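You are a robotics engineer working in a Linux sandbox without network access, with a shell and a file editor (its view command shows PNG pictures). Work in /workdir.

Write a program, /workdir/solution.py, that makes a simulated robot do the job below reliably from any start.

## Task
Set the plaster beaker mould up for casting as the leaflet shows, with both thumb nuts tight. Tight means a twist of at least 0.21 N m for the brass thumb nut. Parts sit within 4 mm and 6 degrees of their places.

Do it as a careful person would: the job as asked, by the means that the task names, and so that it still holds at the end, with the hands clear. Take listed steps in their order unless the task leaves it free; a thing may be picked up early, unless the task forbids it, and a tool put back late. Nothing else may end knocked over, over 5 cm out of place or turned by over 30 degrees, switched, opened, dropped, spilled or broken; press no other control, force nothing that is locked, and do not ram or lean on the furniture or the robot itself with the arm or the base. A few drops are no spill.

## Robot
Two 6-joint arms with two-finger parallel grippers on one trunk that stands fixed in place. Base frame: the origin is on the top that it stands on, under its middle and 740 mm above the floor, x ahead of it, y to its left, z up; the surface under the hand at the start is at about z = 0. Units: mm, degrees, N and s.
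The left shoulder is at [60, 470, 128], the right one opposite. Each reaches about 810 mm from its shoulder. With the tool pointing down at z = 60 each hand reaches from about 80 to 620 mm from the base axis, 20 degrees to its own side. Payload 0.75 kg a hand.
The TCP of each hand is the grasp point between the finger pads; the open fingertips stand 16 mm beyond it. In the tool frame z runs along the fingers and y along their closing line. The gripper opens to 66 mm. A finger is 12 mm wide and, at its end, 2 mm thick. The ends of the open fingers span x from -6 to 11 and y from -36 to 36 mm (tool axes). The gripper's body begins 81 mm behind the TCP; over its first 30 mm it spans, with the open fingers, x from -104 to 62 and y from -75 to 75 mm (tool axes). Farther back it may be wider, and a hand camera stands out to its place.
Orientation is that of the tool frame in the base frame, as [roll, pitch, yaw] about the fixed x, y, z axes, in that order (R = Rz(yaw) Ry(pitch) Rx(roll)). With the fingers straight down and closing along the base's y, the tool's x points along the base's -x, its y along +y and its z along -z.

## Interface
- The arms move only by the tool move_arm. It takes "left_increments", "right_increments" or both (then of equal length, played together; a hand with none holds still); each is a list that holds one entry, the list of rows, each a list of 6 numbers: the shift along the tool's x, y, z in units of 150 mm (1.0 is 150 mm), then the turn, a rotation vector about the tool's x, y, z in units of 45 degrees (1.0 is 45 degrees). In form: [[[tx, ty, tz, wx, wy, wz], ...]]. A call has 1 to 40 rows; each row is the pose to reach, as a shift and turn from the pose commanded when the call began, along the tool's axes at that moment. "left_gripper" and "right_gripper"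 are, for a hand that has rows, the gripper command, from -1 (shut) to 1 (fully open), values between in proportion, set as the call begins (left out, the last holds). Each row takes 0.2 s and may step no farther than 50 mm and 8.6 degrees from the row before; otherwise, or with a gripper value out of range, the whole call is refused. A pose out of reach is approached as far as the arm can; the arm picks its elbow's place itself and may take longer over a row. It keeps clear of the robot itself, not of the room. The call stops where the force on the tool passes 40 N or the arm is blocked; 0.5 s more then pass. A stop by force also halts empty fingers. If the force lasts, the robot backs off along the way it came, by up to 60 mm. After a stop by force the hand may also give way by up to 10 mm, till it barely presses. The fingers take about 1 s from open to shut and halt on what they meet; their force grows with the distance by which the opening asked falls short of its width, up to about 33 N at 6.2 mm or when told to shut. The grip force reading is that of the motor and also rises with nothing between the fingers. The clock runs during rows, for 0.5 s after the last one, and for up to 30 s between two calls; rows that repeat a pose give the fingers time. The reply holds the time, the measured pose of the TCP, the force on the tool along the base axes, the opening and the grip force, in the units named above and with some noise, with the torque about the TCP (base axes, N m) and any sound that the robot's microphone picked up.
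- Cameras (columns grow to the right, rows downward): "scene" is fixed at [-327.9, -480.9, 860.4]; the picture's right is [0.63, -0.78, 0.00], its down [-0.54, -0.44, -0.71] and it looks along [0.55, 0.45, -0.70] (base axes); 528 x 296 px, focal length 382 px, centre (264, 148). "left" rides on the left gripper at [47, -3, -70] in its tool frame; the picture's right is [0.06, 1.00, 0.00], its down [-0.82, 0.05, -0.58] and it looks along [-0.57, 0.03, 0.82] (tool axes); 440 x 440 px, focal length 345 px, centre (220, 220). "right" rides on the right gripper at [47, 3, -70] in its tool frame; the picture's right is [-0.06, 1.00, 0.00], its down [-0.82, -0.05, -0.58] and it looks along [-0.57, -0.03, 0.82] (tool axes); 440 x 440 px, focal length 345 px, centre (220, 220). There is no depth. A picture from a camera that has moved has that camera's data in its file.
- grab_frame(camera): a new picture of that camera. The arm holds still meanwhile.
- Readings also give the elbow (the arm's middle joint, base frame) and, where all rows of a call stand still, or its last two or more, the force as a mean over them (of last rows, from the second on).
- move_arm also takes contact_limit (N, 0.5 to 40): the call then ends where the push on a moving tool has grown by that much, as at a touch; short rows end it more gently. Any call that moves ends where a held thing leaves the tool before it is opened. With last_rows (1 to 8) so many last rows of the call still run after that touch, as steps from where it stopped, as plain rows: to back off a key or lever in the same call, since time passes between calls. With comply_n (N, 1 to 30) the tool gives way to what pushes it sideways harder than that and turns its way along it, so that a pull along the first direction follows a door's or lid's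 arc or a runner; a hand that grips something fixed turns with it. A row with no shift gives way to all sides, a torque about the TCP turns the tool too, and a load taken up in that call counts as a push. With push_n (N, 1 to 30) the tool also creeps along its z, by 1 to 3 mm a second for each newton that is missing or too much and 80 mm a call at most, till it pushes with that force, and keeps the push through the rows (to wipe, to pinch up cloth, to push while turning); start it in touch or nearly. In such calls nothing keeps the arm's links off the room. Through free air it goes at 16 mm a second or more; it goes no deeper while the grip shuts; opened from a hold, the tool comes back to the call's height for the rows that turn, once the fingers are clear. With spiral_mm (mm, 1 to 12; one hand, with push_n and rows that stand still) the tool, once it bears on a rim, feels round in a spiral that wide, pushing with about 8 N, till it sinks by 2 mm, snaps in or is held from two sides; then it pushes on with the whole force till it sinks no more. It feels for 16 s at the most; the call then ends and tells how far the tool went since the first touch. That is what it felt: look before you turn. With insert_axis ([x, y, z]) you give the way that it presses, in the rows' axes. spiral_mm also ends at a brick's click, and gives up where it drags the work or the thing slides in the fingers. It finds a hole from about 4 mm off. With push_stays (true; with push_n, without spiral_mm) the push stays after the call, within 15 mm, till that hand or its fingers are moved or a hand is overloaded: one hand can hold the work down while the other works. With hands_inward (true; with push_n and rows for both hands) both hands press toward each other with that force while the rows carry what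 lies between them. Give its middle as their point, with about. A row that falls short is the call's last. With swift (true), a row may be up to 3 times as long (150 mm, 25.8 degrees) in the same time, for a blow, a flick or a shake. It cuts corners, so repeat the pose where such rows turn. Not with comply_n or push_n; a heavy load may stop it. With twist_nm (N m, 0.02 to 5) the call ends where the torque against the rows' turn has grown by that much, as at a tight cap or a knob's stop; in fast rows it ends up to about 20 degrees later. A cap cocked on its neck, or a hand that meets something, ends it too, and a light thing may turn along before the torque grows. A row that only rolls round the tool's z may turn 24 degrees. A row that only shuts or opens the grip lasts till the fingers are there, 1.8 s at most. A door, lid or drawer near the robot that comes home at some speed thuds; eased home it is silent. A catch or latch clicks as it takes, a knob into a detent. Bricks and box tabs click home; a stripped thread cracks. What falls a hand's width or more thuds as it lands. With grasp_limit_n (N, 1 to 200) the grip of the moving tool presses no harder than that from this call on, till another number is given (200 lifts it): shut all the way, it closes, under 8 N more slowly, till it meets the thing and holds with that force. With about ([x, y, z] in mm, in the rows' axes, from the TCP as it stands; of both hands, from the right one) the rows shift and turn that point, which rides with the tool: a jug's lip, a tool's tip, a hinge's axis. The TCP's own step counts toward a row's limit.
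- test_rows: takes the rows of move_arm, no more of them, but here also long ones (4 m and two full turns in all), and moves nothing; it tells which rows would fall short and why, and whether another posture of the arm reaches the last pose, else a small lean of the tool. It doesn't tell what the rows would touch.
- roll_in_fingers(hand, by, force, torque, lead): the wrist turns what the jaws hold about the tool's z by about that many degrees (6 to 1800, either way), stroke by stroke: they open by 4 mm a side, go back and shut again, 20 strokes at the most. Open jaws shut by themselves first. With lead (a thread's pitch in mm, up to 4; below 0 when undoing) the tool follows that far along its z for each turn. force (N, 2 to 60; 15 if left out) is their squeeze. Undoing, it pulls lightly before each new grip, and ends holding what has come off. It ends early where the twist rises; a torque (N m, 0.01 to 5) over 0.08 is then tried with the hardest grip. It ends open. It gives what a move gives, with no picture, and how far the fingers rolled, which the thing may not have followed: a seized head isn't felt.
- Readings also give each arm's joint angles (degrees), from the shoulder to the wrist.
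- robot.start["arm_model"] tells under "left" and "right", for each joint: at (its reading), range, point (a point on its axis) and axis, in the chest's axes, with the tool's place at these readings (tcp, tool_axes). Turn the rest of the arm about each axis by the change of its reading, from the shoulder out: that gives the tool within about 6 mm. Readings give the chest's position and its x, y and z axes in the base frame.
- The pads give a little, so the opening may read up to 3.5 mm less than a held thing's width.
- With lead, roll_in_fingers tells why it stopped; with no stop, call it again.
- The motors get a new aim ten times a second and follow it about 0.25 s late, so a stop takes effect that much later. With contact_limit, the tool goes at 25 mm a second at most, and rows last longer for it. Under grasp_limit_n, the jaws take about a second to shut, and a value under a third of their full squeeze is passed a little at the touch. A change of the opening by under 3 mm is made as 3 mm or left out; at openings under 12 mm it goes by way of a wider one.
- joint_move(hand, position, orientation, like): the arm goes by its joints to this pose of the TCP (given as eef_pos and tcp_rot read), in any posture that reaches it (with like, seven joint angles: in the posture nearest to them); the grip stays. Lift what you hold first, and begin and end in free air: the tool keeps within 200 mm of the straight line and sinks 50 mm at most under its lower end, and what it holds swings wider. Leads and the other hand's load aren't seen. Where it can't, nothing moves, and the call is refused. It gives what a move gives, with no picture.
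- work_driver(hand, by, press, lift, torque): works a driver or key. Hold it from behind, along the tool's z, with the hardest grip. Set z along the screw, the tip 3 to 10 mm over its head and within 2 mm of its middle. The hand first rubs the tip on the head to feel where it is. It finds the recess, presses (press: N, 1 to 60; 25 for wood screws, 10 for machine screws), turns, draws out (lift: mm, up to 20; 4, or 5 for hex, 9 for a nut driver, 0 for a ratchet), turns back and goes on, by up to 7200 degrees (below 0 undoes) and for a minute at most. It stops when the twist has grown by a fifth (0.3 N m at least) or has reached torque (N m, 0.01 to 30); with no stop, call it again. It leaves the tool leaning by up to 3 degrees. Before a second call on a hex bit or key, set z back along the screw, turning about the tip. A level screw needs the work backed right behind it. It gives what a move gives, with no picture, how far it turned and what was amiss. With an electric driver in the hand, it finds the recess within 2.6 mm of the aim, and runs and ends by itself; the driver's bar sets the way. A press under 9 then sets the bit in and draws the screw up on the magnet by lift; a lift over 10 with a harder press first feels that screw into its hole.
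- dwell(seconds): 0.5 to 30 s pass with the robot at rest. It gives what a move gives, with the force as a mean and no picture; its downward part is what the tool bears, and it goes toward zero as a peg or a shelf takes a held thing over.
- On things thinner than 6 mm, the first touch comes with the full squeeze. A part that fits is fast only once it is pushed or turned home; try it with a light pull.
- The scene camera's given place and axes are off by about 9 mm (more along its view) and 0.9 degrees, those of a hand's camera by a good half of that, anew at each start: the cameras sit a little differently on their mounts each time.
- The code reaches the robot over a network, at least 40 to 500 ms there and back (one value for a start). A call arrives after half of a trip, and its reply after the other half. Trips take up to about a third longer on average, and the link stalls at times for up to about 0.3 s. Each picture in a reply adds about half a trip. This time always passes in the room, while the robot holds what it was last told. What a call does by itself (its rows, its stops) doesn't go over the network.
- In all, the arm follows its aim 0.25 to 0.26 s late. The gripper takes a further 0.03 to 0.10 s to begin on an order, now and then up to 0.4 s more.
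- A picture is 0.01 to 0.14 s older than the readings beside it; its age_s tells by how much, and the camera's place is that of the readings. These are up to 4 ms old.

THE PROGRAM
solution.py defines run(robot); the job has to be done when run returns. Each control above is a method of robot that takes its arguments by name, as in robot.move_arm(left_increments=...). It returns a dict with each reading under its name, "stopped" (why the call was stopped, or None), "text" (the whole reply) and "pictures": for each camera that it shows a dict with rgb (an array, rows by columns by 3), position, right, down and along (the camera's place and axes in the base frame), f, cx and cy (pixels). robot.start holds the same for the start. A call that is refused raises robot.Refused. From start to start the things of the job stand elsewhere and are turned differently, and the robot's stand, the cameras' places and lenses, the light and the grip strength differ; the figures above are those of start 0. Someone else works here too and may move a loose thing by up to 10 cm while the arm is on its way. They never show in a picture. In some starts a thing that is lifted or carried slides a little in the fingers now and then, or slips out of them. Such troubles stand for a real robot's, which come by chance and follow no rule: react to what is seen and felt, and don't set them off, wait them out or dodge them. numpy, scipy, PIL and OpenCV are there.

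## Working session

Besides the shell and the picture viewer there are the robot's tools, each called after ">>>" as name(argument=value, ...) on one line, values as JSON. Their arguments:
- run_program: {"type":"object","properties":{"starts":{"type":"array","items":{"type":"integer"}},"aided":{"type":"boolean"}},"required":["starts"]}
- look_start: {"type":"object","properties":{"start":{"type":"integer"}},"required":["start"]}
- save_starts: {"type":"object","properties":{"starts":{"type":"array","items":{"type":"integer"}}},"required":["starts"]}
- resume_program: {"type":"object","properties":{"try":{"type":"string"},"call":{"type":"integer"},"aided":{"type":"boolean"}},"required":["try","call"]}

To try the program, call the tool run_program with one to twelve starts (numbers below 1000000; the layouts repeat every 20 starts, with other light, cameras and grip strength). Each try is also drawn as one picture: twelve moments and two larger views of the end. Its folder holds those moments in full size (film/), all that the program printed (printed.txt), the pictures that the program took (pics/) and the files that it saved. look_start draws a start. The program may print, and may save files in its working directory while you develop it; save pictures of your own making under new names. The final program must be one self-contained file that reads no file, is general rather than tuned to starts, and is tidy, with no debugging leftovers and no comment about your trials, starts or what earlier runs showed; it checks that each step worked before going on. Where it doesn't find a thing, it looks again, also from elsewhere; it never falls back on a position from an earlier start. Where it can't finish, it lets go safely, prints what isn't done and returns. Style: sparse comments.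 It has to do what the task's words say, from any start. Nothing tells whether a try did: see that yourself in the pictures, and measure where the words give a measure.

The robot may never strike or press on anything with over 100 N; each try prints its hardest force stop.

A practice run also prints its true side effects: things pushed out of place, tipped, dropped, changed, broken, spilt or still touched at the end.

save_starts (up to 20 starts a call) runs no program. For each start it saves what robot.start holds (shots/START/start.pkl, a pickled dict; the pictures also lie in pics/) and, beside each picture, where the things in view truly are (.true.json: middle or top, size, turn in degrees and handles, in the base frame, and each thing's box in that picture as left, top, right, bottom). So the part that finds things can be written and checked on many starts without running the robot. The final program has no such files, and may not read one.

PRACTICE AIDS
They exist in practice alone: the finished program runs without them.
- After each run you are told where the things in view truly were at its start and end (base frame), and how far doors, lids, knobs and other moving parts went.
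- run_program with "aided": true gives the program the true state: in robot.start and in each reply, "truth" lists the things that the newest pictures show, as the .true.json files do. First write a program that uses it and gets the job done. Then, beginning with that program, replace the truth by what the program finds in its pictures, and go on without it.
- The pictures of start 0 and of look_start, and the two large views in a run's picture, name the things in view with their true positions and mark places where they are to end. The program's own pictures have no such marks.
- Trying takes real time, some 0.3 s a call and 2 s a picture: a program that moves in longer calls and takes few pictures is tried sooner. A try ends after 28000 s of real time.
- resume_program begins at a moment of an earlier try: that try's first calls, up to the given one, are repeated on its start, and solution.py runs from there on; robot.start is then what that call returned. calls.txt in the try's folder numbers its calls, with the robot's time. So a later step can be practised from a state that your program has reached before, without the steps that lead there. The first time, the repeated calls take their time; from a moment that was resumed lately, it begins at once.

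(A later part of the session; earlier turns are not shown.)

```bash
cd /workdir && cat src/g_plan.py
```

```text
# ---------------------------------------------------------------- parts

HOVER, APPROACH, RELAY_COST = 10, 34, 12
FROM_BELOW, FROM_BESIDE = pose(), spin(0, 90)


class Pinch:
    """One way to grip a part. A place is the part's point at the fingers' point pad, and the tool's heading there."""

    def __init__(self, places, width, opening, lean=36, pad=(2.7, 0, 11), facing=DOWN):
        self.width, self.opening = width, opening
        options = list(product(places, (0, 180), range(-lean, lean + 1, 6)))
        self.grips = np.array([pose(at) @ spin(2, turn) @ facing @ spin(2, roll) @ spin(1, lean) @ inv(pose(pad))
                               for (*at, turn), roll, lean in options])
        self.costs = np.array([abs(lean / 14) ** 2.7 + (point(spin(2, -turn), at)[0] / 15) ** 2
                               for (*at, turn), _, lean in options])


class Kind:
    """How a part is handled. The first pinch seats it, the others are for righting it.

    Entry is the height above its seat from which its neighbours guide it, drop that at which it is let go.
    Rests are the spans of tilt at which it may be laid down. Held top to bottom, it is tipped upright by the sway.
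    """

    def __init__(self, shape, symmetry, pinches, entry, rests, drop=0, weight=0.5, squeeze=200, sway=36):
        self.shape, self.pinches, self.rests, self.sway = shape, pinches, rests, sway
        self.entry, self.drop, self.weight, self.squeeze = entry, drop, weight, squeeze
        self.twins = spin(2, np.arange(symmetry) * 360 / symmetry)
        self.turns = np.arange(0, 360 / symmetry, 5) if symmetry <= 2 else np.zeros(1)

    def approach(self, grips):
        """The side from which the part comes to its seat, and its slant: a half foot ahead, the hoop far wall first."""
        if self.shape is HOOP:
            way = -np.round(grips[..., :3, 3] / (75, 60, np.inf))
            wall = pose(-way * HOOP.holes[0].hi)
            return way, wall @ pose(turn=5.5 * np.cross(UP, way)) @ inv(wall)
        return (np.array([0, 1, 0]), spin(0, -1.2)) if self.shape is HALF else (np.zeros(3), pose())


KINDS = {
    "foot block": Kind(FOOT, 2, [Pinch([(0, 0, 27, turn) for turn in range(0, 180, 10)], 49, 66)],
                       8, [(0, 20)], weight=3.0),
    "half": Kind(HALF, 1, [Pinch([(0, 32.2, 69, 0)], 14, 34, 48, (2.4, 0, 3)),
                           Pinch([(38 * s, 5, 36, 180) for s in SIDES], 29, 46, 48,
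                                 facing=FROM_BESIDE @ spin(2, 90)),
                           Pinch([(0, 39, 24.2, 0)], 48, 63, 6, (2.7, 0, 15), FROM_BESIDE)]
                 + [Pinch([(44 * s, 22, 34, 0)], 44, 60, 48, facing=spin(1, -90 * s)) for s in SIDES],
                 13, [(0, 14), (80, 100)], weight=2.8, sway=64),
    "hoop": Kind(HOOP, 2, [Pinch([(x, 43, 15, 0) for x in (-20, 0, 20)]
                                 + [(53, y, 15, 90) for y in (-24, 0, 24)], 6, 22),
                           Pinch([(0, 42, 9, 0), (52, 0, 9, -90)], 18, 36, facing=FROM_BESIDE)],
                 37, [(0, 58)], drop=19.5),
    "collar": Kind(COLLAR, 24, [Pinch([(0, 24.2, 28, 0)], 21, 37, 48, (2.5, 0, 6)),
                                Pinch([(0, 0, 3, 0)], 48, 64, 54, (2.7, 0, 13), FROM_BELOW),
                                Pinch([(0, 31, 21, 0)], 22, 38, facing=FROM_BESIDE)],
                   10, [(0, 58), (80, 103)], weight=1.4),
    "bar": Kind(BAR, 2, [Pinch([(x, 0, 7.5, 0) for x in range(0, 46, 15)], 44, 60),
                         Pinch([(0, 17, 6, 0)], 12, 30, facing=FROM_BESIDE)], 36.5, [(0, 58)]),
    "nut": Kind(NUT, 24, [Pinch([(0, 0, 11.5, 0)], 29, 44, 60, (0, 0, 9)),
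                          Pinch([(0, 0, 9, 0)], 29, 44, 54, (2.7, 0, 12), FROM_BELOW),
                          Pinch([(0, 0, 11.5, 0)], 29, 44, 12, (0, 0, 9), spin(1, 102)),
                          Pinch([(0, 0, 8.5, 0)], 17, 32, 18, facing=FROM_BESIDE)], 17, [(0, 58), (80, 103)]),
    "funnel": Kind(FUNNEL, 24, [Pinch([(0, 0, 46, 0)], 56, 66, 48),
                                Pinch([(0, 0, 10, 0)], 22, 40, 60, facing=FROM_BELOW),
                                Pinch([(0, 0, 47, 0)], 56, 66, facing=spin(1, 90))],
                   20, [(0, 7), (66, 110)], drop=2, squeeze=10),
}


class Part(Thing):
    def __init__(self, name):
        self.name, self.kind, self.lost = name, KINDS[name], True
        self.pinch, self.failures, self.alarms = self.kind.pinches[0], [], 0
        super().__init__(self.kind.shape, pose(-1000 * UP))

    def found(self, where):
        if self.shape in (HOOP, BAR) and tilt(where) > 90:
            where = where @ pose(2 * self.shape.middle) @ spin(0, 180)
        self.put(where)
        self.lost = False

    def distrust(self, hand, pinch):
        """What it costs each of the pinch's grips that the hand has failed with like ones."""
        grips = self.kind.twins[:, None] @ pinch.grips
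        return sum(4 * (abs(between(grip, grips)).max(-1) < 15).any(0) for user, grip in self.failures if user is hand)

    def nearest_twin(self, goal):
        """Its pose, turned within its symmetry as near to the goal as it comes."""
        turn, period = heading(inv(self.pose) @ goal), 360 / len(self.kind.twins)
        return self.pose @ spin(2, turn if period < 180 else period * round(turn / period))


# ---------------------------------------------------------------- planning

def gripper_balls(width):
    """Balls that fill the gripper, as rows of centre (tool frame) and radius."""
    balls = []
    for back in (1, 4, 8, 14, 22, 32, 44, 58, 74):
        flare = min(back, 52)
        radius = 1 + 0.17 * flare
        balls += [(x, side * (width / 2 + 0.09 * flare + radius), FINGER_TIP - back, radius + 0.03 * flare)
                  for x in np.linspace(radius - 2.3 - 0.36 * flare, 7.8 + 0.3 * flare - radius, 3) for side in SIDES]
    balls += [(x, y, -87, 21) for x in (-10, 10) for y in range(-60, 61, 20)]
    balls += [(x, 0, -81, 19) for x in (36, 50)]
    balls += [(x, y, z, 22) for x in (-90, -66) for y in (-11, 11) for z in (-99, -122)]
    return np.array(balls + [(0, 0, z, 45) for z in (-125, -160, -200)])


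class Room:
    """The things on the bench, and the ways among them."""

    FAR = 40.0

    def __init__(self, hands):
        self.hands, self.level, self.spare = hands, [], 3
        self.fixtures = [Thing(TRUNK, pose())] + [Thing(COLUMN, pose(hand.shoulder * FLAT)) for hand in hands]
        self.things, self.clutter = [], []

    def besides(self, *things):
        return [thing for thing in self.things if thing not in things and not thing.lost]

    def gap(self, points, radii, things):
        """The least distance, up to FAR, from each set of balls to the things."""
        radii = np.broadcast_to(radii, points.shape[:-1])
        gaps = np.full(radii.shape, self.FAR)
        for thing in things + self.fixtures:
            p = apply(inv(thing.pose), points)
            near = np.maximum(thing.shape.lo - p, p - thing.shape.hi).max(-1) - radii < gaps
            if near.any():
                gaps[near] = np.minimum(gaps[near], thing.shape.distance(p[near]) - radii[near])
        return gaps.min(-1)

    def tool_gap(self, T, width, things, floor=0):
        balls = gripper_balls(width)
        points = apply(T, balls[:, :3])
        above = points[..., 2] - balls[:, 3]
        above = np.where(balls[:, 2] < -10, above - BOARD_TOP, self.FAR * (above > floor))
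        return np.minimum(self.gap(points, balls[:, 3], things), above.min(-1))

    def arm_gap(self, hand, q):
        """The room around the forearm, the gripper and what it holds, at the joints q."""
        things, T = self.besides(hand.held) + ([] if hand.held else self.clutter), hand.tool(q)
        gaps = [self.tool_gap(T, hand.width if hand.held else WIDEST, things),
                self.gap(np.linspace(*hand.links(q)[:2], 8, axis=-2), 35, things)]
        if hand.held:
            gaps.append(self.gap(apply(T @ hand.held.local, hand.held.shape.outer), 3, things))
        return np.min(gaps, 0)

    def detour(self, hand, stations):
        """The stations of a carry, shifted sideways so that the part passes beside other things and not over them."""
        part, way = hand.held, (stations[-1] - stations[0])[:3, 3] * FLAT
        shifts, aside = np.arange(-180, 181, 15), unit(np.cross(UP, way))
        T = pose(np.outer(shifts, aside)) @ stations[:, None]
        outline = apply(T @ part.local, part.shape.outer)
        outline[..., 2] += BOARD_TOP - outline[..., 2].min(-1, keepdims=True)
        beyond = np.maximum(np.min(self.level, 0) - T[..., :2, 3], T[..., :2, 3] - np.max(self.level, 0)).max(-1)
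        prices = 1 + 8 * ramp(self.gap(outline, 0, self.besides(part)), 28, 0) ** 2 + 30 * ramp(beyond, 30, 150) ** 2 \
            + 30 * ~hand.reaches(hand.solve(T), 1) + 30 * ramp(self.tool_gap(raised(T, 60), hand.width, []), 35, 15)
        change = abs(shifts[:, None] - shifts)
        strides = np.hypot(norm(way) / len(stations), change) + 1e4 * (change > 30)
        totals, choices = 1e6 * abs(shifts), []
        for price in prices[1:]:
            costs = totals + strides * price[:, None]
            totals, choices = costs.min(1), [costs.argmin(1)] + choices
        chosen = [len(shifts) // 2]
        for choice in choices:
            chosen.insert(0, choice[chosen[0]])
        smooth = np.r_[0, np.convolve(shifts[chosen], (0.25, 0.5, 0.25), "valid"), 0]
        return pose(np.outer(smooth, aside)) @ stations

    def route(self, hand, q, roundabout=True):
        """A low way to the joints q that has room, as legs of joints: up, across and down."""
        ends = hand.tool(np.array([hand.joints, q]))
        length = norm(ends[0, :2, 3] - ends[1, :2, 3])
        stations = hand.tool(np.linspace(hand.joints, q, int(max(length / 15, abs(q - hand.joints).max() / 8)) + 2))
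        roundabout = roundabout and hand.held and length > 80
        stations = self.detour(hand, stations) if roundabout else stations
        hang = apply(hand.held.local, hand.held.shape.outer) @ -stations[:, 2, :3].T if hand.held else 80
        heights = np.arange(max(ends[:, 2, 3].min(), (BOARD_TOP + 22 + np.max(hang)) * (length > 50)), 400, 12)
        grid = hand.leaning(raised(stations[:, None], heights - stations[:, 2, 3:]))
        rolled_over = abs(grid[..., 5] - hand.solve(stations)[:, 5:]) > 90
        room = np.where(rolled_over, -np.inf, np.minimum(self.arm_gap(hand, grid), 20))
        level = (room - 0.05 * heights).argmax(1)
        level[[0, -1]] = np.maximum(level[[0, -1]], abs(heights - ends[:, 2, 3:]).argmin(1))
        level = np.max([level, np.r_[level[1:], 0], np.r_[0, level[:-1]]], 0)
        level = np.minimum(np.maximum.accumulate(level), np.maximum.accumulate(level[::-1])[::-1])
        level = abs(np.arange(len(heights)) - level[:, None] + 99 * (room < room.max(1, keepdims=True) - 10)).argmin(1)
        if room[np.arange(len(grid)), level].min() < np.clip(min(room[0].max() - 12, room[-1].max() - 3), -20, 3):
            if roundabout:
                return self.route(hand, q, False)
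            raise Trouble("there is no free way")
        up, down = (hand.leaning(raised(T, np.arange(10, heights[k] - T[2, 3], 10)))
                    for T, k in zip(ends, level[[0, -1]]))
        T = hand.tool(grid[np.arange(len(grid)), level])
        T[0], T[-1] = T[0] if len(up) else ends[0], T[-1] if len(down) else ends[1]
        across = hand.solve(np.concatenate([blend(A, B, [0, 0.33, 0.67]) for A, B in zip(T, T[1:])] + [T[-1:]]))
        return up, hand.limited(across), [*down[::-1], q] if len(down) else []

    def effort(self, hand, part, T, opening, rise=30, floor=BOARD_TOP, spare=None):
        """What it costs to hold the part with the tool at the poses T; infinite where it can't be done."""
        spare = self.spare if spare is None else spare
        q, high = hand.solve(T), hand.solve(raised(T, rise))
        able = hand.reaches(q, spare) & hand.reaches(high, spare) & hand.reaches(hand.solve(backed(T, APPROACH))) \
            & (T[..., 2, 2] < -0.4)
        costs = np.full(able.shape, np.inf)
        if able.any():
            T = T[able]
            ways = np.array([T, raised(T, 15), raised(T, 35), *raised(backed(T, APPROACH), [[0], [30], [60], [95]])])
            gaps = self.tool_gap(ways, opening, self.besides(part), floor)
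            gap = np.minimum(gaps[0] + 1.5, gaps[1:].min(0)) + 3 - spare
            costs[able] = np.where(gap > 1, 30 / np.maximum(gap, 1), np.inf) + hand.strain(high[able]) \
                + (tilt(T @ DOWN) / 25) ** 2 + (5 * T[:, 2, 1]) ** 2
        return costs

    def taking(self, hand, part, where, pinch):
        """The effort of taking the part at that pose, by twin and grip."""
        floor = min(apply(where, part.shape.outer)[:, 2].min(), BOARD_TOP)
        T = where @ part.kind.twins[:, None] @ pinch.grips
        return self.effort(hand, part, T, pinch.opening, floor=floor) + part.distrust(hand, pinch)

    def seating(self, hand, part, goal, grips, spare=None):
        """The effort of seating the part, by twin and grip."""
        kind, grips = part.kind, part.kind.twins[:, None] @ grips
        T = raised(goal, kind.drop) @ kind.approach(grips)[1] @ grips
        return self.effort(hand, part, T, kind.pinches[0].opening, kind.entry + HOVER - kind.drop, spare=spare)

    def places(self, part, hands, count):
        """The roomiest places on the level board in easy reach of the hands, some way apart."""
        low, high = np.min(self.level, 0), np.max(self.level, 0)
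        grid = np.array(list(product(*map(np.arange, low - 90, high + 30, (15, 15)), [30])))
        inset = np.minimum(grid[:, :2] - low, high - grid[:, :2]).min(1)
        reach = norm(grid[:, None, :2] - [hand.shoulder[:2] for hand in hands], axis=2)
        merit = self.gap(grid[:, None], (part.shape.hi - part.shape.lo)[1] / 2 + 15, self.besides(part)) \
            + 3 * np.clip(inset, -10, 20) - abs(reach - 400).max(1) / 5 - np.maximum(0, reach.max(1) - 580)
        places = []
        for _ in range(count):
            places.append(grid[merit.argmax()] * FLAT + BOARD_TOP * UP)
            merit[norm(grid - grid[merit.argmax()], axis=1) < 35] = -np.inf
        return np.array(places)

    def spots(self, part, places, turns):
        """The free poses of the part at the places, turned as given, with what their lack of room costs."""
        outline = apply(turns, part.shape.outer)
        feet = np.c_[outline.mean(1)[:, :2], outline[..., 2].min(1)]
        poses = (pose(places[:, None] - feet) @ turns).reshape(-1, 4, 4)
        gaps = self.gap(apply(poses, np.vstack([part.shape.outer, part.shape.middle])), 0, self.besides(part))
        middles = point(poses, part.shape.middle)[:, :2]
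        inset = np.minimum(middles - np.min(self.level, 0), np.max(self.level, 0) - middles).min(1)
        return poses[gaps > 12], 60 / gaps[gaps > 12] + 1.5 * RELAY_COST * ramp(inset[gaps > 12], 20, -10)

    def laying(self, hand, part, places, grip, opening, steepest=180):
        """The cost and the pose of laying the part down in that grip, as nearly upright as can be."""
        sways = part.kind.sway * np.array([-1, 0, 1] if abs(grip[2, 1]) > 0.7 else [0])
        sway, lean = np.array(list(product(sways, range(-60, 61, 3)))).T
        turns = DOWN @ spin(0, sway) @ spin(1, lean) @ inv(grip)
        rests = part.kind.rests + [(0, 94 - sways.max())] * (len(sways) > 1)
        fitting = np.any([(lo <= tilt(turns)) & (tilt(turns) <= min(hi, steepest)) for lo, hi in rests], 0)
        order = np.argsort((tilt(turns) / 2 + (lean / 25) ** 2)[fitting])
        for turn in turns[fitting][order][:12:2]:
            spots, costs = self.spots(part, places, spin(2, np.arange(0, 360, 30)) @ turn)
            costs = costs + self.effort(hand, part, spots @ grip, opening) + tilt(turn) / 2
            if np.isfinite(costs).any():
                return costs.min(), spots[costs.argmin()]
        return np.inf, None

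    def shifts(self, part, steepest, limit):
        """Plans that cost less than the limit for moving the part to a roomy place, in any pinch."""
        for hand, pinch in product(self.hands, part.kind.pinches):
            take = self.taking(hand, part, part.pose, pinch) + pinch.costs + 2 * RELAY_COST
            places = self.places(part, [hand], 6)
            for k in np.argsort(take.min(0))[:24]:
                if take[:, k].min() < limit:
                    cost, spot = self.laying(hand, part, places, pinch.grips[k], pinch.opening, steepest)
                    limit = min(limit, take[:, k].min() + cost)
                    yield take + np.where(np.arange(len(pinch.grips)) == k, cost, np.inf), hand, pinch, spot

    def plan(self, part, goal):
        """The hand, the pinch and the grip to take the part with, and a spot to lay it on at first if need be."""
        kind, pinch = part.kind, part.kind.pinches[0]
        takes = [self.taking(hand, part, part.pose, pinch) + pinch.costs for hand in self.hands]
        seats = [self.seating(hand, part, goal, pinch.grips).min(0) for hand in self.hands]
        plans = [(take + seat, hand, pinch, None) for hand, take, seat in zip(self.hands, takes, seats)]

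        def best():
            return min(plans, key=lambda plan: plan[0].min())

        if best()[0].min() > np.min(takes) + np.min(seats + pinch.costs) + RELAY_COST:
            needed = [hand for hand, take, seat in zip(self.hands, takes, seats)
                      if take.min() <= np.min(takes) or (seat + pinch.costs).min() <= np.min(seats + pinch.costs)]
            for spot, cramp in zip(*self.spots(part, self.places(part, needed, 16), spin(2, kind.turns[::6]))):
                there = [self.taking(hand, part, spot, pinch).min(0) for hand in self.hands]
                rest = min(np.min(np.add(there, seats) + pinch.costs),
                           np.min(np.min(there + pinch.costs, 1) + np.min(seats + pinch.costs, 1)) + RELAY_COST)
                rest += RELAY_COST + cramp
                plans += [(take + put + rest, hand, pinch, spot) for hand, take, put in zip(self.hands, takes, there)]
        if best()[0].min() > 5 * RELAY_COST:
            plans += self.shifts(part, max(tilt(part.pose) - 30, 4), best()[0].min())
        if np.isinf(best()[0].min()):
            plans += self.shifts(part, 180, np.inf)
        costs, hand, pinch, spot = best()
        if np.isinf(costs.min()):
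            raise Trouble(f"no grip takes the {part.name} to its place")
        twin, grip = np.unravel_index(costs.argmin(), costs.shape)
        return hand, pinch, kind.twins[twin] @ pinch.grips[grip], spot

    def plan_strokes(self, nut):
        """The hand, the grip at a stroke's start and the stroke's angle for turning a nut clockwise."""
        twins, pinch, plans = nut.kind.twins, nut.kind.pinches[0], []
        T = nut.pose @ twins[:, None] @ pinch.grips
        for hand, steps in product(self.hands, (12, 8, 6)):
            costs, roll = self.effort(hand, nut, T, pinch.opening, 20, spare=2) + pinch.costs, hand.solve(T)[..., 5]
            costs = np.mean([np.roll(costs, k, 0) for k in range(steps + 1)], 0) + 60 / steps
            costs[np.roll(roll, steps, 0) < roll] = np.inf
            twin, grip = np.unravel_index(costs.argmin(), costs.shape)
            plans.append((costs.min(), hand, twins[twin] @ pinch.grips[grip], steps * 360 / len(twins)))
        cost, *plan = min(plans, key=lambda plan: plan[0])
        if np.isinf(cost):
            raise Trouble("no hand can turn the nut")
        return plan
```

```bash
cd /workdir && cat src/i_job.py
```

```text
# ---------------------------------------------------------------- the job

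# Each step's part, its seat on the base, and the earlier steps whose parts it has to line up with.
STEPS = {
    "foot block": ("foot block", pose((0, 0, 22)), []),
    "rear half": ("half", pose((0, 0, 42)), ["foot block"]),
    "front half": ("half", pose((0, 0, 42), (0, 0, 180)), ["rear half"]),
    "hoop": ("hoop", pose((0, 0, 90)), ["rear half", "front half"]),
    "collar": ("collar", pose((0, 0, 108)), ["rear half", "front half"]),
    "bar": ("bar", pose((0, 0, 141.5)), []),
    "first nut": ("nut", pose((STUD_X, 0, 161)), []),
    "second nut": ("nut", pose((-STUD_X, 0, 161)), []),
    "funnel": ("funnel", pose((0, 0, 133.5)), ["bar"]),
}
PITCH, THREAD, TIGHT, WRIST_FRICTION = 1.25, 7.5, 0.21, 0.06
SEATED, FLUSH, PERCHED, MOST_TRIES = 3.3, 1.1, 25.5, 30


class Job(Scout):
    """Takes the steps in their order. A step is done once its part is seen on its seat."""

    def __init__(self, hands):
        super().__init__(hands)
        self.parts = {step: Part(name) for step, (name, _, _) in STEPS.items()}
        self.done, self.tries, self.presses = set(), Counter(), 0

    def pending(self):
        return [step for step in STEPS if step not in self.done]

    def goal(self, step):
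        """A step's seat, shifted along with the parts that guide it. The collar has play and goes only half as far."""
        _, seat, guides = STEPS[step]
        offsets = [between(self.base.pose, self.parts[guide].pose @ inv(STEPS[guide][1])) for guide in guides]
        shift = np.mean(offsets or [np.zeros(6)], 0) * (1, 1, 0, 0, 0, 1)
        return self.base.pose @ nudge(shift / 2 if step == "collar" else shift) @ seat

    def offset(self, step):
        """How far the worst point of a step's part is beside and above its seat."""
        part, goal = self.parts[step], self.goal(step)
        off = apply(part.nearest_twin(goal), part.shape.outer) - apply(goal, part.shape.outer)
        return norm(off[:, :2], axis=1).max(), off[:, 2].max()

    def take(self, hand, part, pinch, grip):
        views = []
        for height in (56, 0):
            self.go(hand, hand.leaning(raised(backed(part.pose @ grip, APPROACH), height)), opening=pinch.opening)
            views.append(hand.look())
            fit = self.confirm(part, views[-1])
        both = self.refit(part, views, 2, 3)
        part.put(self.levelled(both if both.quality > fit.quality - 0.15 else fit, self.besides(part)))
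        hand.slide(backed(part.pose @ grip, APPROACH - 8))
        hand.slide(part.pose @ grip, 8)
        part.pinch, part.alarms = pinch, 0
        hand.grip(0, grasp_limit_n=part.kind.squeeze)
        if not max(2, pinch.width - 6) < hand.width < min(pinch.width + 9, pinch.opening - 4):
            hand.grip(pinch.opening)
            part.lost = True
            part.failures.append((hand, grip))
            raise Trouble(f"the grip missed the {part.name}")
        hand.held = part
        part.put(part.pose, hand.tool)
        part.local[1, 3] -= (part.local @ grip)[1, 3]
        self.lift(hand, hand.tool())

    def lift(self, hand, start, height=26):
        """Lifts the held part. A half that comes up with the hoop is set back and shaken off."""
        halves = [self.parts[step] for step in STEPS["hoop"][2] if hand.held.shape is HOOP and hand.held.bottom > 80]
        ajar = halves and not self.flush()
        for size in (2.5, 4, 4):
            hand.slide(raised(start, height), 10)
            view = hand.look()
            fits = [self.refit(half, [view], 2, 2, [raised(half.pose, height)]) for half in halves]
            if not any(fit.count > 50 and fit.pose[2, 3] > half.bottom + height / 2 for fit, half in zip(fits, halves)):
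                self.see_held(hand, view)
                if ajar:
                    raise Trouble("the halves stand ajar")
                return
            _log("half hangs", loud=1)
            hand.slide(raised(start, 2), 5)
            hand.wiggle(size, 2)
            ajar = True
        self.release(hand)
        self.presses = 0
        raise Trouble("a half is wedged in the hoop")

    def see_held(self, hand, view):
        """Brings the held part's place in the grip up to date. It may have slid or swung between the pads."""
        part, pad = hand.held, pose((2.7, 0, 9))
        ways = between(part.local, pad @ nudge(np.diag([0.5, 0, 4, 0, 1.2, 0])) @ inv(pad) @ part.local)
        fit = self.track(part, view, [(0.5, 0.8), (0.5, 0.8, 0.025), (2, 3, 0.06), (5, 10, 0.1)], ways)
        _log("held %.2f" % fit.quality, fit.doubt[0, 0] ** .5, fit.x.round(1), fit=fit)
        if fit.quality < 0.35:
            raise Trouble(f"the {hand.held.name} doesn't show in the grip")
        hand.held.put(fit.pose, hand.tool)

    def release(self, hand):
        """Lets go and backs off. A hand that lies on its side goes level, or its lower finger would tip the part."""
        part, hand.held = hand.held, None
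        part.put(part.pose)
        hand.relax()
        hand.grip(part.pinch.opening)
        T = hand.tool()
        if abs(T[2, 1]) > 0.75:
            hand.slide(pose(-40 * T[:3, 2] * FLAT) @ T, 4)
        else:
            hand.slide(hand.tool(hand.leaning(backed(T, APPROACH - 4))))

    def lay(self, hand, spot=None):
        """Lays the held part on a free spot."""
        part = hand.held
        grip, cost = inv(part.local), np.inf
        if spot is not None:
            costs = self.effort(hand, part, spot @ part.kind.twins @ grip, part.pinch.opening, floor=0, spare=0)
            cost, spot = costs.min(), spot @ part.kind.twins[costs.argmin()]
        if np.isinf(cost):
            cost, spot = self.laying(hand, part, self.places(part, [hand], 8), grip, part.pinch.opening)
        if np.isinf(cost):
            raise Trouble(f"there is no place to lay the {part.name}")
        self.go(hand, hand.leaning(raised(spot @ grip, 22)))
        self.set_down(hand, spot @ grip, 8)

    def set_down(self, hand, T, height):
        part = hand.held
        hand.slide(raised(T, height), 8)
        hand.lower(lambda height: raised(T, height), part.local[:3, 3], 0, np.inf, -16)
        self.release(hand)
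        part.lost = tilt(part.pose) > 8 or abs(part.bottom - BOARD_TOP) > 5

    def seat(self, hand, step):
        part, kind = hand.held, hand.held.kind
        costs = self.seating(hand, part, self.goal(step), inv(part.local), -1)[:, 0]
        if np.isinf(costs.min()):
            raise Trouble(f"the {part.name} can't be seated in this grip")
        rolls = hand.solve(self.goal(step) @ kind.twins @ inv(part.local))[:, 5]
        twin = kind.twins[np.argmin(costs + abs(rolls - hand.joints[5]) / 60)]
        way, slant = kind.approach(twin @ inv(part.local))
        heights, asides, manner = [0], [0], {"entry": kind.entry}
        if part.shape is HALF:
            heights, asides, manner = (4, 13, 25, 40), (-1, 2.5, 2.5, 9), {"entry": 3}
        elif part.shape is HOOP:
            heights, asides = (30, 32.5), (-0.3, 1.7)
            manner = {"entry": 27, "wiggles": [2, 3], "stride": 1.6, "push": 4}
        elif part.shape is COLLAR:
            manner = {"entry": 5, "wiggles": []}

        def tool(height):
            lift = pose(way * np.interp(height, heights, asides) + height * UP)
            return self.goal(step) @ lift @ slant @ twin @ inv(part.local)

        self.go(hand, hand.leaning(tool(kind.entry + HOVER + (18 if part.shape is HALF else 12))))
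        for _ in range(4):
            self.see_seating(hand, step)
            hand.slide(tool(kind.entry + HOVER), 8)
            hand.lower(tool, part.local[:3, 3], home=kind.drop + SEATED, until=kind.drop or -10, **manner)
            self.see_seating(hand, step)
            _log("low", np.round(self.offset(step), 1), between(self.goal(step), part.pose @ inv(twin)).round(1))
            if part.shape is HOOP or self.offset(step)[1] < kind.drop + 5.5:
                self.presses = 0
                return self.release(hand)
            hand.relax()
            hand.wiggle(1.5, -6)
            hand.slide(tool(kind.entry + HOVER + 6), 6)
        raise Trouble(f"the {part.name} doesn't go home")

    def see_seating(self, hand, step):
        view = hand.look()
        self.see_held(hand, view)
        self.calibration.see_base(view, self.besides(self.base))
        self.review(STEPS[step][2], [view])

    def press(self, hoop):
        """Presses the high side of a stuck hoop down with the shut fingertips."""
        slope, perched = hoop.pose[2, :2], self.offset("hoop")[1] > PERCHED
        place = np.array([40 * slope[0] / max(norm(slope), 0.04), np.copysign(46.5, slope[1]), 18])
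        top, opposite = point(hoop.pose, place), point(hoop.pose, place * (-1, -1, 1))
        tip = np.array([2.7, 0, FINGER_TIP])
        T = pose(top + 20 * UP) @ spin(2, heading(hoop.pose) + np.array([90, 270])) @ DOWN @ pose(-tip)
        options = [(hand, q) for hand in self.hands for q in hand.leaning(T)]
        costs = [self.effort(hand, hoop, raised(hand.tool(q[None]), -20), 0, 0, spare=0)[0] for hand, q in options]
        if np.isinf(min(costs)):
            raise Trouble("no hand can press the hoop")
        hand, q = options[np.argmin(costs)]
        T = pose(top - point(hand.tool(q), tip)) @ hand.tool(q)
        self.go(hand, hand.leaning(raised(T, 25)), opening=0)
        hand.slide(raised(T, 7), 8)
        depth = max(opposite[2] - 10, self.goal("hoop")[2, 3] + 19) - top[2]
        home, push = (-3, 3) if perched else (np.inf, 9)
        hand.lower(lambda height: raised(T, height), tip, 2, home, depth, push=push)
        self.presses += 1
        hand.slide(raised(T, 15))
        return hand

    def see_hoop(self, hoop, views):
        """The hoop's fit on the halves, and its worth. Their edges can pass for its own, so its colour decides."""
        def overlap(poses):
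            return np.mean([view.overlap(HOOP, back @ poses, screens) for view, back, screens in fits[0].views], 0)

        fits = [self.refit(hoop, views, *span) for span in [(2, 3), (4, 9)]]
        grid = nudge(list(product([0], [0], range(0, 28, 3), range(-8, 9, 4), (-6, 0, 6), [0])))
        grid = self.goal("hoop") @ pose(HOOP.middle) @ grid @ pose(-HOOP.middle)
        fits += [Fit(HOOP, views, T, fits[0].doubt, self.besides(hoop)).adjust((8, 5, 3, 2))
                 for T in grid[np.argsort(-overlap(grid))[:6]]]
        worths = ramp(overlap([fit.pose for fit in fits]), 0.1, 0.95) * [fit.quality + 0.1 for fit in fits]
        return fits[worths.argmax()], worths.max()

    def inspect(self, hand, step):
        """Looks at a part on the base, and from a second side if it isn't plainly home."""
        part, views = self.parts[step], []
        top = point(self.goal(step), part.shape.middle * (1, 1, 2))
        part.lost = True
        for _ in range(2):
            views += self.another_view(hand, part, top, max(170, part.shape.size), views)
            if not views:
                break
            self.calibration.loosen(0.4, 0.2)
            self.calibration.see_base(views[-1], self.besides(self.base) + [part])
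            goal = self.goal(step)
            part.put(part.nearest_twin(goal))
            if part.shape is HOOP:
                fit, worth = self.see_hoop(part, views)
            else:
                fit = self.refit(part, views, 2, 3, blend(part.pose, goal, [0.5, 1]))
                worth = fit.quality
            part.put(fit.pose, self.base.frame)
            part.lost = worth < GOOD_FIT
            self.review(STEPS[step][2], views)
            _log("saw %.2f" % worth, np.round(self.offset(step), 1), "bulge %.1f" % self.bulge() if step in ("front half", "hoop") else "", fit=fit)
            if self.seated(step) and part.shape is not HOOP:
                break

    def bulge(self):
        """How much wider or longer than a closed pair the halves stand at their top."""
        top = HALF.solids[1].hi
        corners = np.vstack([apply(inv(self.goal("hoop")) @ self.parts[step].pose, top * [(-1, 1, 1), (1, 1, 1)])
                             for step in STEPS["hoop"][2]])
        return (np.ptp(corners, axis=0) - 2 * top)[:2].max()

    def flush(self):
        beside, above = self.offset("hoop")
        return beside < 7 and above < PERCHED or self.bulge() < FLUSH + min(0.15 * self.tries["front half"], 1)

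    def snug(self, step):
        """Whether a half stands so near the boss and its mate that the hoop can go on."""
        if step == "rear half" and between(self.goal(step), self.parts[step].pose)[1] < 1.4 + 0.2 * self.tries[step]:
            return True
        return self.flush()

    def seated(self, step):
        part, (beside, above) = self.parts[step], self.offset(step)
        above -= np.clip(0.5 * (self.presses - 6), 0, 1.5) * (part.shape is HOOP)
        beside /= 2 if part.shape is NUT else 1
        return not part.lost and max(beside, above) < SEATED and (part.shape is not HALF or self.snug(step))

    def pressable(self, hoop):
        """Whether the hoop is round the halves, or so nearly that a few presses may rock it on."""
        (beside, above), slant = self.offset("hoop"), tilt(hoop.pose)
        hopeful = slant < 14 and self.presses < (7 if self.flush() else 2)
        return beside < 7 and above < PERCHED + min(slant, 10) * hopeful

    def settle(self, step):
        part = self.parts[step]
        part.put(upright(part.nearest_twin(self.goal(step)), part.shape.hi * UP), self.base.frame)

    def review(self, steps, views):
        """Brings the poses of these steps' seated parts up to date."""
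        for step in steps:
            fit = self.refit(self.parts[step], views, 1.2, 0.8)
            _log("review", step, "%.2f" % fit.quality, fit.count, fit.x.round(1))
            if fit.count > 50 and fit.quality > GOOD_FIT:
                self.parts[step].put(fit.pose)
                self.settle(step)

    def tighten(self, step):
        """Turns a nut down in strokes, in small steps near the bar, till two readings show the twist asked for."""
        nut = self.parts[step]
        hand, grip, sweep = self.plan_strokes(nut)
        pinch, twists = nut.kind.pinches[0], [0, 0]

        def tool(angle, height=0):
            return raised(nut.pose, height) @ spin(2, -angle) @ grip

        def turn(start, end):
            hand.follow(hand.solve(tool(np.linspace(start, end, int(abs(end - start) / 7.6) + 2)[1:])))
            return end

        def tight():
            second, first = sorted(twists)[-2:]
            plain = first > TIGHT + 0.13 and second > TIGHT - 0.04
            return plain or (first + second) / 2 > TIGHT + max(0.02, 0.12 - 0.006 * len(twists))

        self.go(hand, hand.leaning(tool(0, 30)), opening=pinch.opening)
        seen = self.refit(nut, [hand.look()], 1.5, 0.2)
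        nut.put(pose(seen.pose[:3, 3]) @ spin(2, heading(nut.pose)), self.base.frame)
        hand.slide(tool(0, 18))
        hand.slide(tool(0), 6)
        for _ in range(int(1.5 * THREAD / PITCH * 360 / sweep) + 4):
            hand.grip(0, grasp_limit_n=nut.kind.squeeze)
            angle, strained = 0, 0
            while angle < sweep and strained < 5 and pinch.width - 3 < hand.width < pinch.width + 3 and not tight():
                room = (self.offset(step)[1] + THREAD) * (len(twists) < 3)
                stride = 4 if strained else 45 if room > 3.8 else 20 if room > 2.6 else 8
                angle = turn(angle, min(sweep, angle + stride))
                twist = hand.torque[2] - WRIST_FRICTION
                strained = strained + 1 if twist > 0.1 or strained > 1 else 0
                twists += [twist] * (strained > 0)
            hand.relax()
            hand.grip(pinch.opening)
            nut.put(raised(nut.pose, -PITCH * angle / 360), self.base.frame)
            _log("stroke", hand.side, round(tilt(grip @ DOWN)), angle, nut.local[2, 3].round(1), (100 * np.array(twists[2:])).round().astype(int), loud=tight())
            if tight():
                return hand
            if angle < sweep and not strained or len(twists) > 30:
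                break
            turn(angle, 0)
            if hand.tool()[2, 3] < tool(0)[2, 3] - 2:
                hand.slide(tool(0))
        raise Trouble("the nut doesn't come tight")

    def swap(self, step):
        """Lets a step use the other part of its kind, if neither is on the base yet."""
        for other in self.pending()[1:2]:
            if STEPS[other][0] == STEPS[step][0] and self.offset(step)[0] > 40:
                self.parts[step], self.parts[other] = self.parts[other], self.parts[step]

    def advance(self, step):
        """Does the next thing that a step needs."""
        part = self.parts[step]
        on_top = [later for later in self.pending()[1:] if self.offset(later)[0] < 60 and self.parts[later].bottom > 45]
        if self.seated(step):
            self.settle(step)
            if part.shape is NUT:
                hand = self.tighten(step)
                self.calibration.loosen(2, 1.5)
                self.inspect(hand, step)
                if part.lost or self.offset(step)[1] > SEATED - THREAD:
                    raise Trouble("the nut isn't down on the bar")
            _log("DONE", step)
            self.done.add(step)
        elif step == "front half" and not self.snug("rear half"):
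            _log("UNDO rear", loud=1)
            self.done.discard("rear half")
        elif on_top:
            hand, pinch, grip, _ = self.plan(self.parts[on_top[-1]], self.goal(on_top[-1]))
            self.take(hand, self.parts[on_top[-1]], pinch, grip)
            self.lay(hand)
        elif part.shape is HOOP and self.pressable(part):
            self.inspect(self.press(part), step)
        else:
            try:
                hand, pinch, grip, spot = self.plan(part, self.goal(step))
            except Trouble:
                self.swap(step)
                raise
            _log("plan", hand.side, "lean %d" % tilt(part.pose @ grip @ DOWN), "" if spot is None else "relay %d" % tilt(spot))
            self.take(hand, part, pinch, grip)
            if spot is None:
                self.seat(hand, step)
                self.inspect(hand, step)
            else:
                self.lay(hand, spot)

    def let_go(self):
        """Lays down what a hand still carries, on a free spot or else right below, and frees what it only grips."""
        for hand in [hand for hand in self.hands if hand.held]:
            part = hand.held
            for spot_wanted in (True, False):
                height = part.bottom - BOARD_TOP
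                if hand.held and hand.width > max(2, part.pinch.width / 3) and hand.squeeze > 2:
                    part.failures.append((hand, inv(part.local)))
                    with suppress(Trouble):
                        self.lay(hand) if spot_wanted else self.set_down(hand, raised(hand.tool(), -height), height)
            if hand.held:
                part.put(raised(part.pose, -0.8 * height))
                hand.held, part.lost = None, True
        for hand in [hand for hand in self.hands if hand.width > 4 and hand.squeeze > 4]:
            with suppress(Trouble):
                hand.grip(min(hand.width + 15, WIDEST))

    def take_stock(self):
        """Finds what is lost, and undoes the last steps if their parts have been knocked off their seats."""
        views = self.check_base()
        for step, part in self.parts.items():
            if part.lost and self.offset(step)[0] < 10:
                self.inspect(views[-1].arm, step)
        for part in [part for part in self.parts.values() if part.lost]:
            self.relocate(part)
            _log("found", part.middle.round().astype(int), round(tilt(part.pose)), loud=1)
        for step in reversed([step for step in STEPS if step in self.done]):
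            part = self.parts[step]
            if part.shape is not NUT and self.refit(part, views, 1, 0.7).quality < GOOD_FIT:
                self.inspect(views[-1].arm, step)
            self.review([step], views)
            if not self.seated(step):
                _log("UNDO", step, loud=1)
                self.done.discard(step)
                if part.lost:
                    self.relocate(part)
            if step != "front half" and max(self.offset(step)) < 10:
                break

    def look_round(self):
        views = self.survey()
        self.find_parts(views, list(self.parts.values()))
        self.find_label(views)

    def work(self):
        self.look_round()
        while self.pending():
            step = self.pending()[0]
            self.tries[step] += 1
            self.spare = max(0, 3 - self.tries[step] // 4)
            if self.tries[step] > MOST_TRIES:
                raise Trouble(f"the {step} can't be brought home")
            try:
                if any(part.lost for part in self.parts.values()):
                    self.take_stock()
                step = self.pending()[0]
                self.advance(step)
            except (Trouble, ValueError) as trouble:
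                _log(*_why(), loud=1)
                self.let_go()
                self.parts[step].lost = True
                self.tries[step] += MOST_TRIES // 2 if isinstance(trouble, Knock) else 1


def run(robot):
    hands = [Hand(robot, side) for side in ("left", "right")]
    hands[0].other, hands[1].other = hands[::-1]
    job = Job(hands)
    for action in (job.work, job.let_go, *(partial(job.park, hand) for hand in hands)):
        try:
            action()
        except Exception as trouble:
            _log(_tb.format_exc() * (not isinstance(trouble, Trouble)), loud=1)
            print(f"Stopped: {trouble}.")
    print(f"Not done: {', '.join(job.pending())}." if job.pending() else "The mould is set up.")
```

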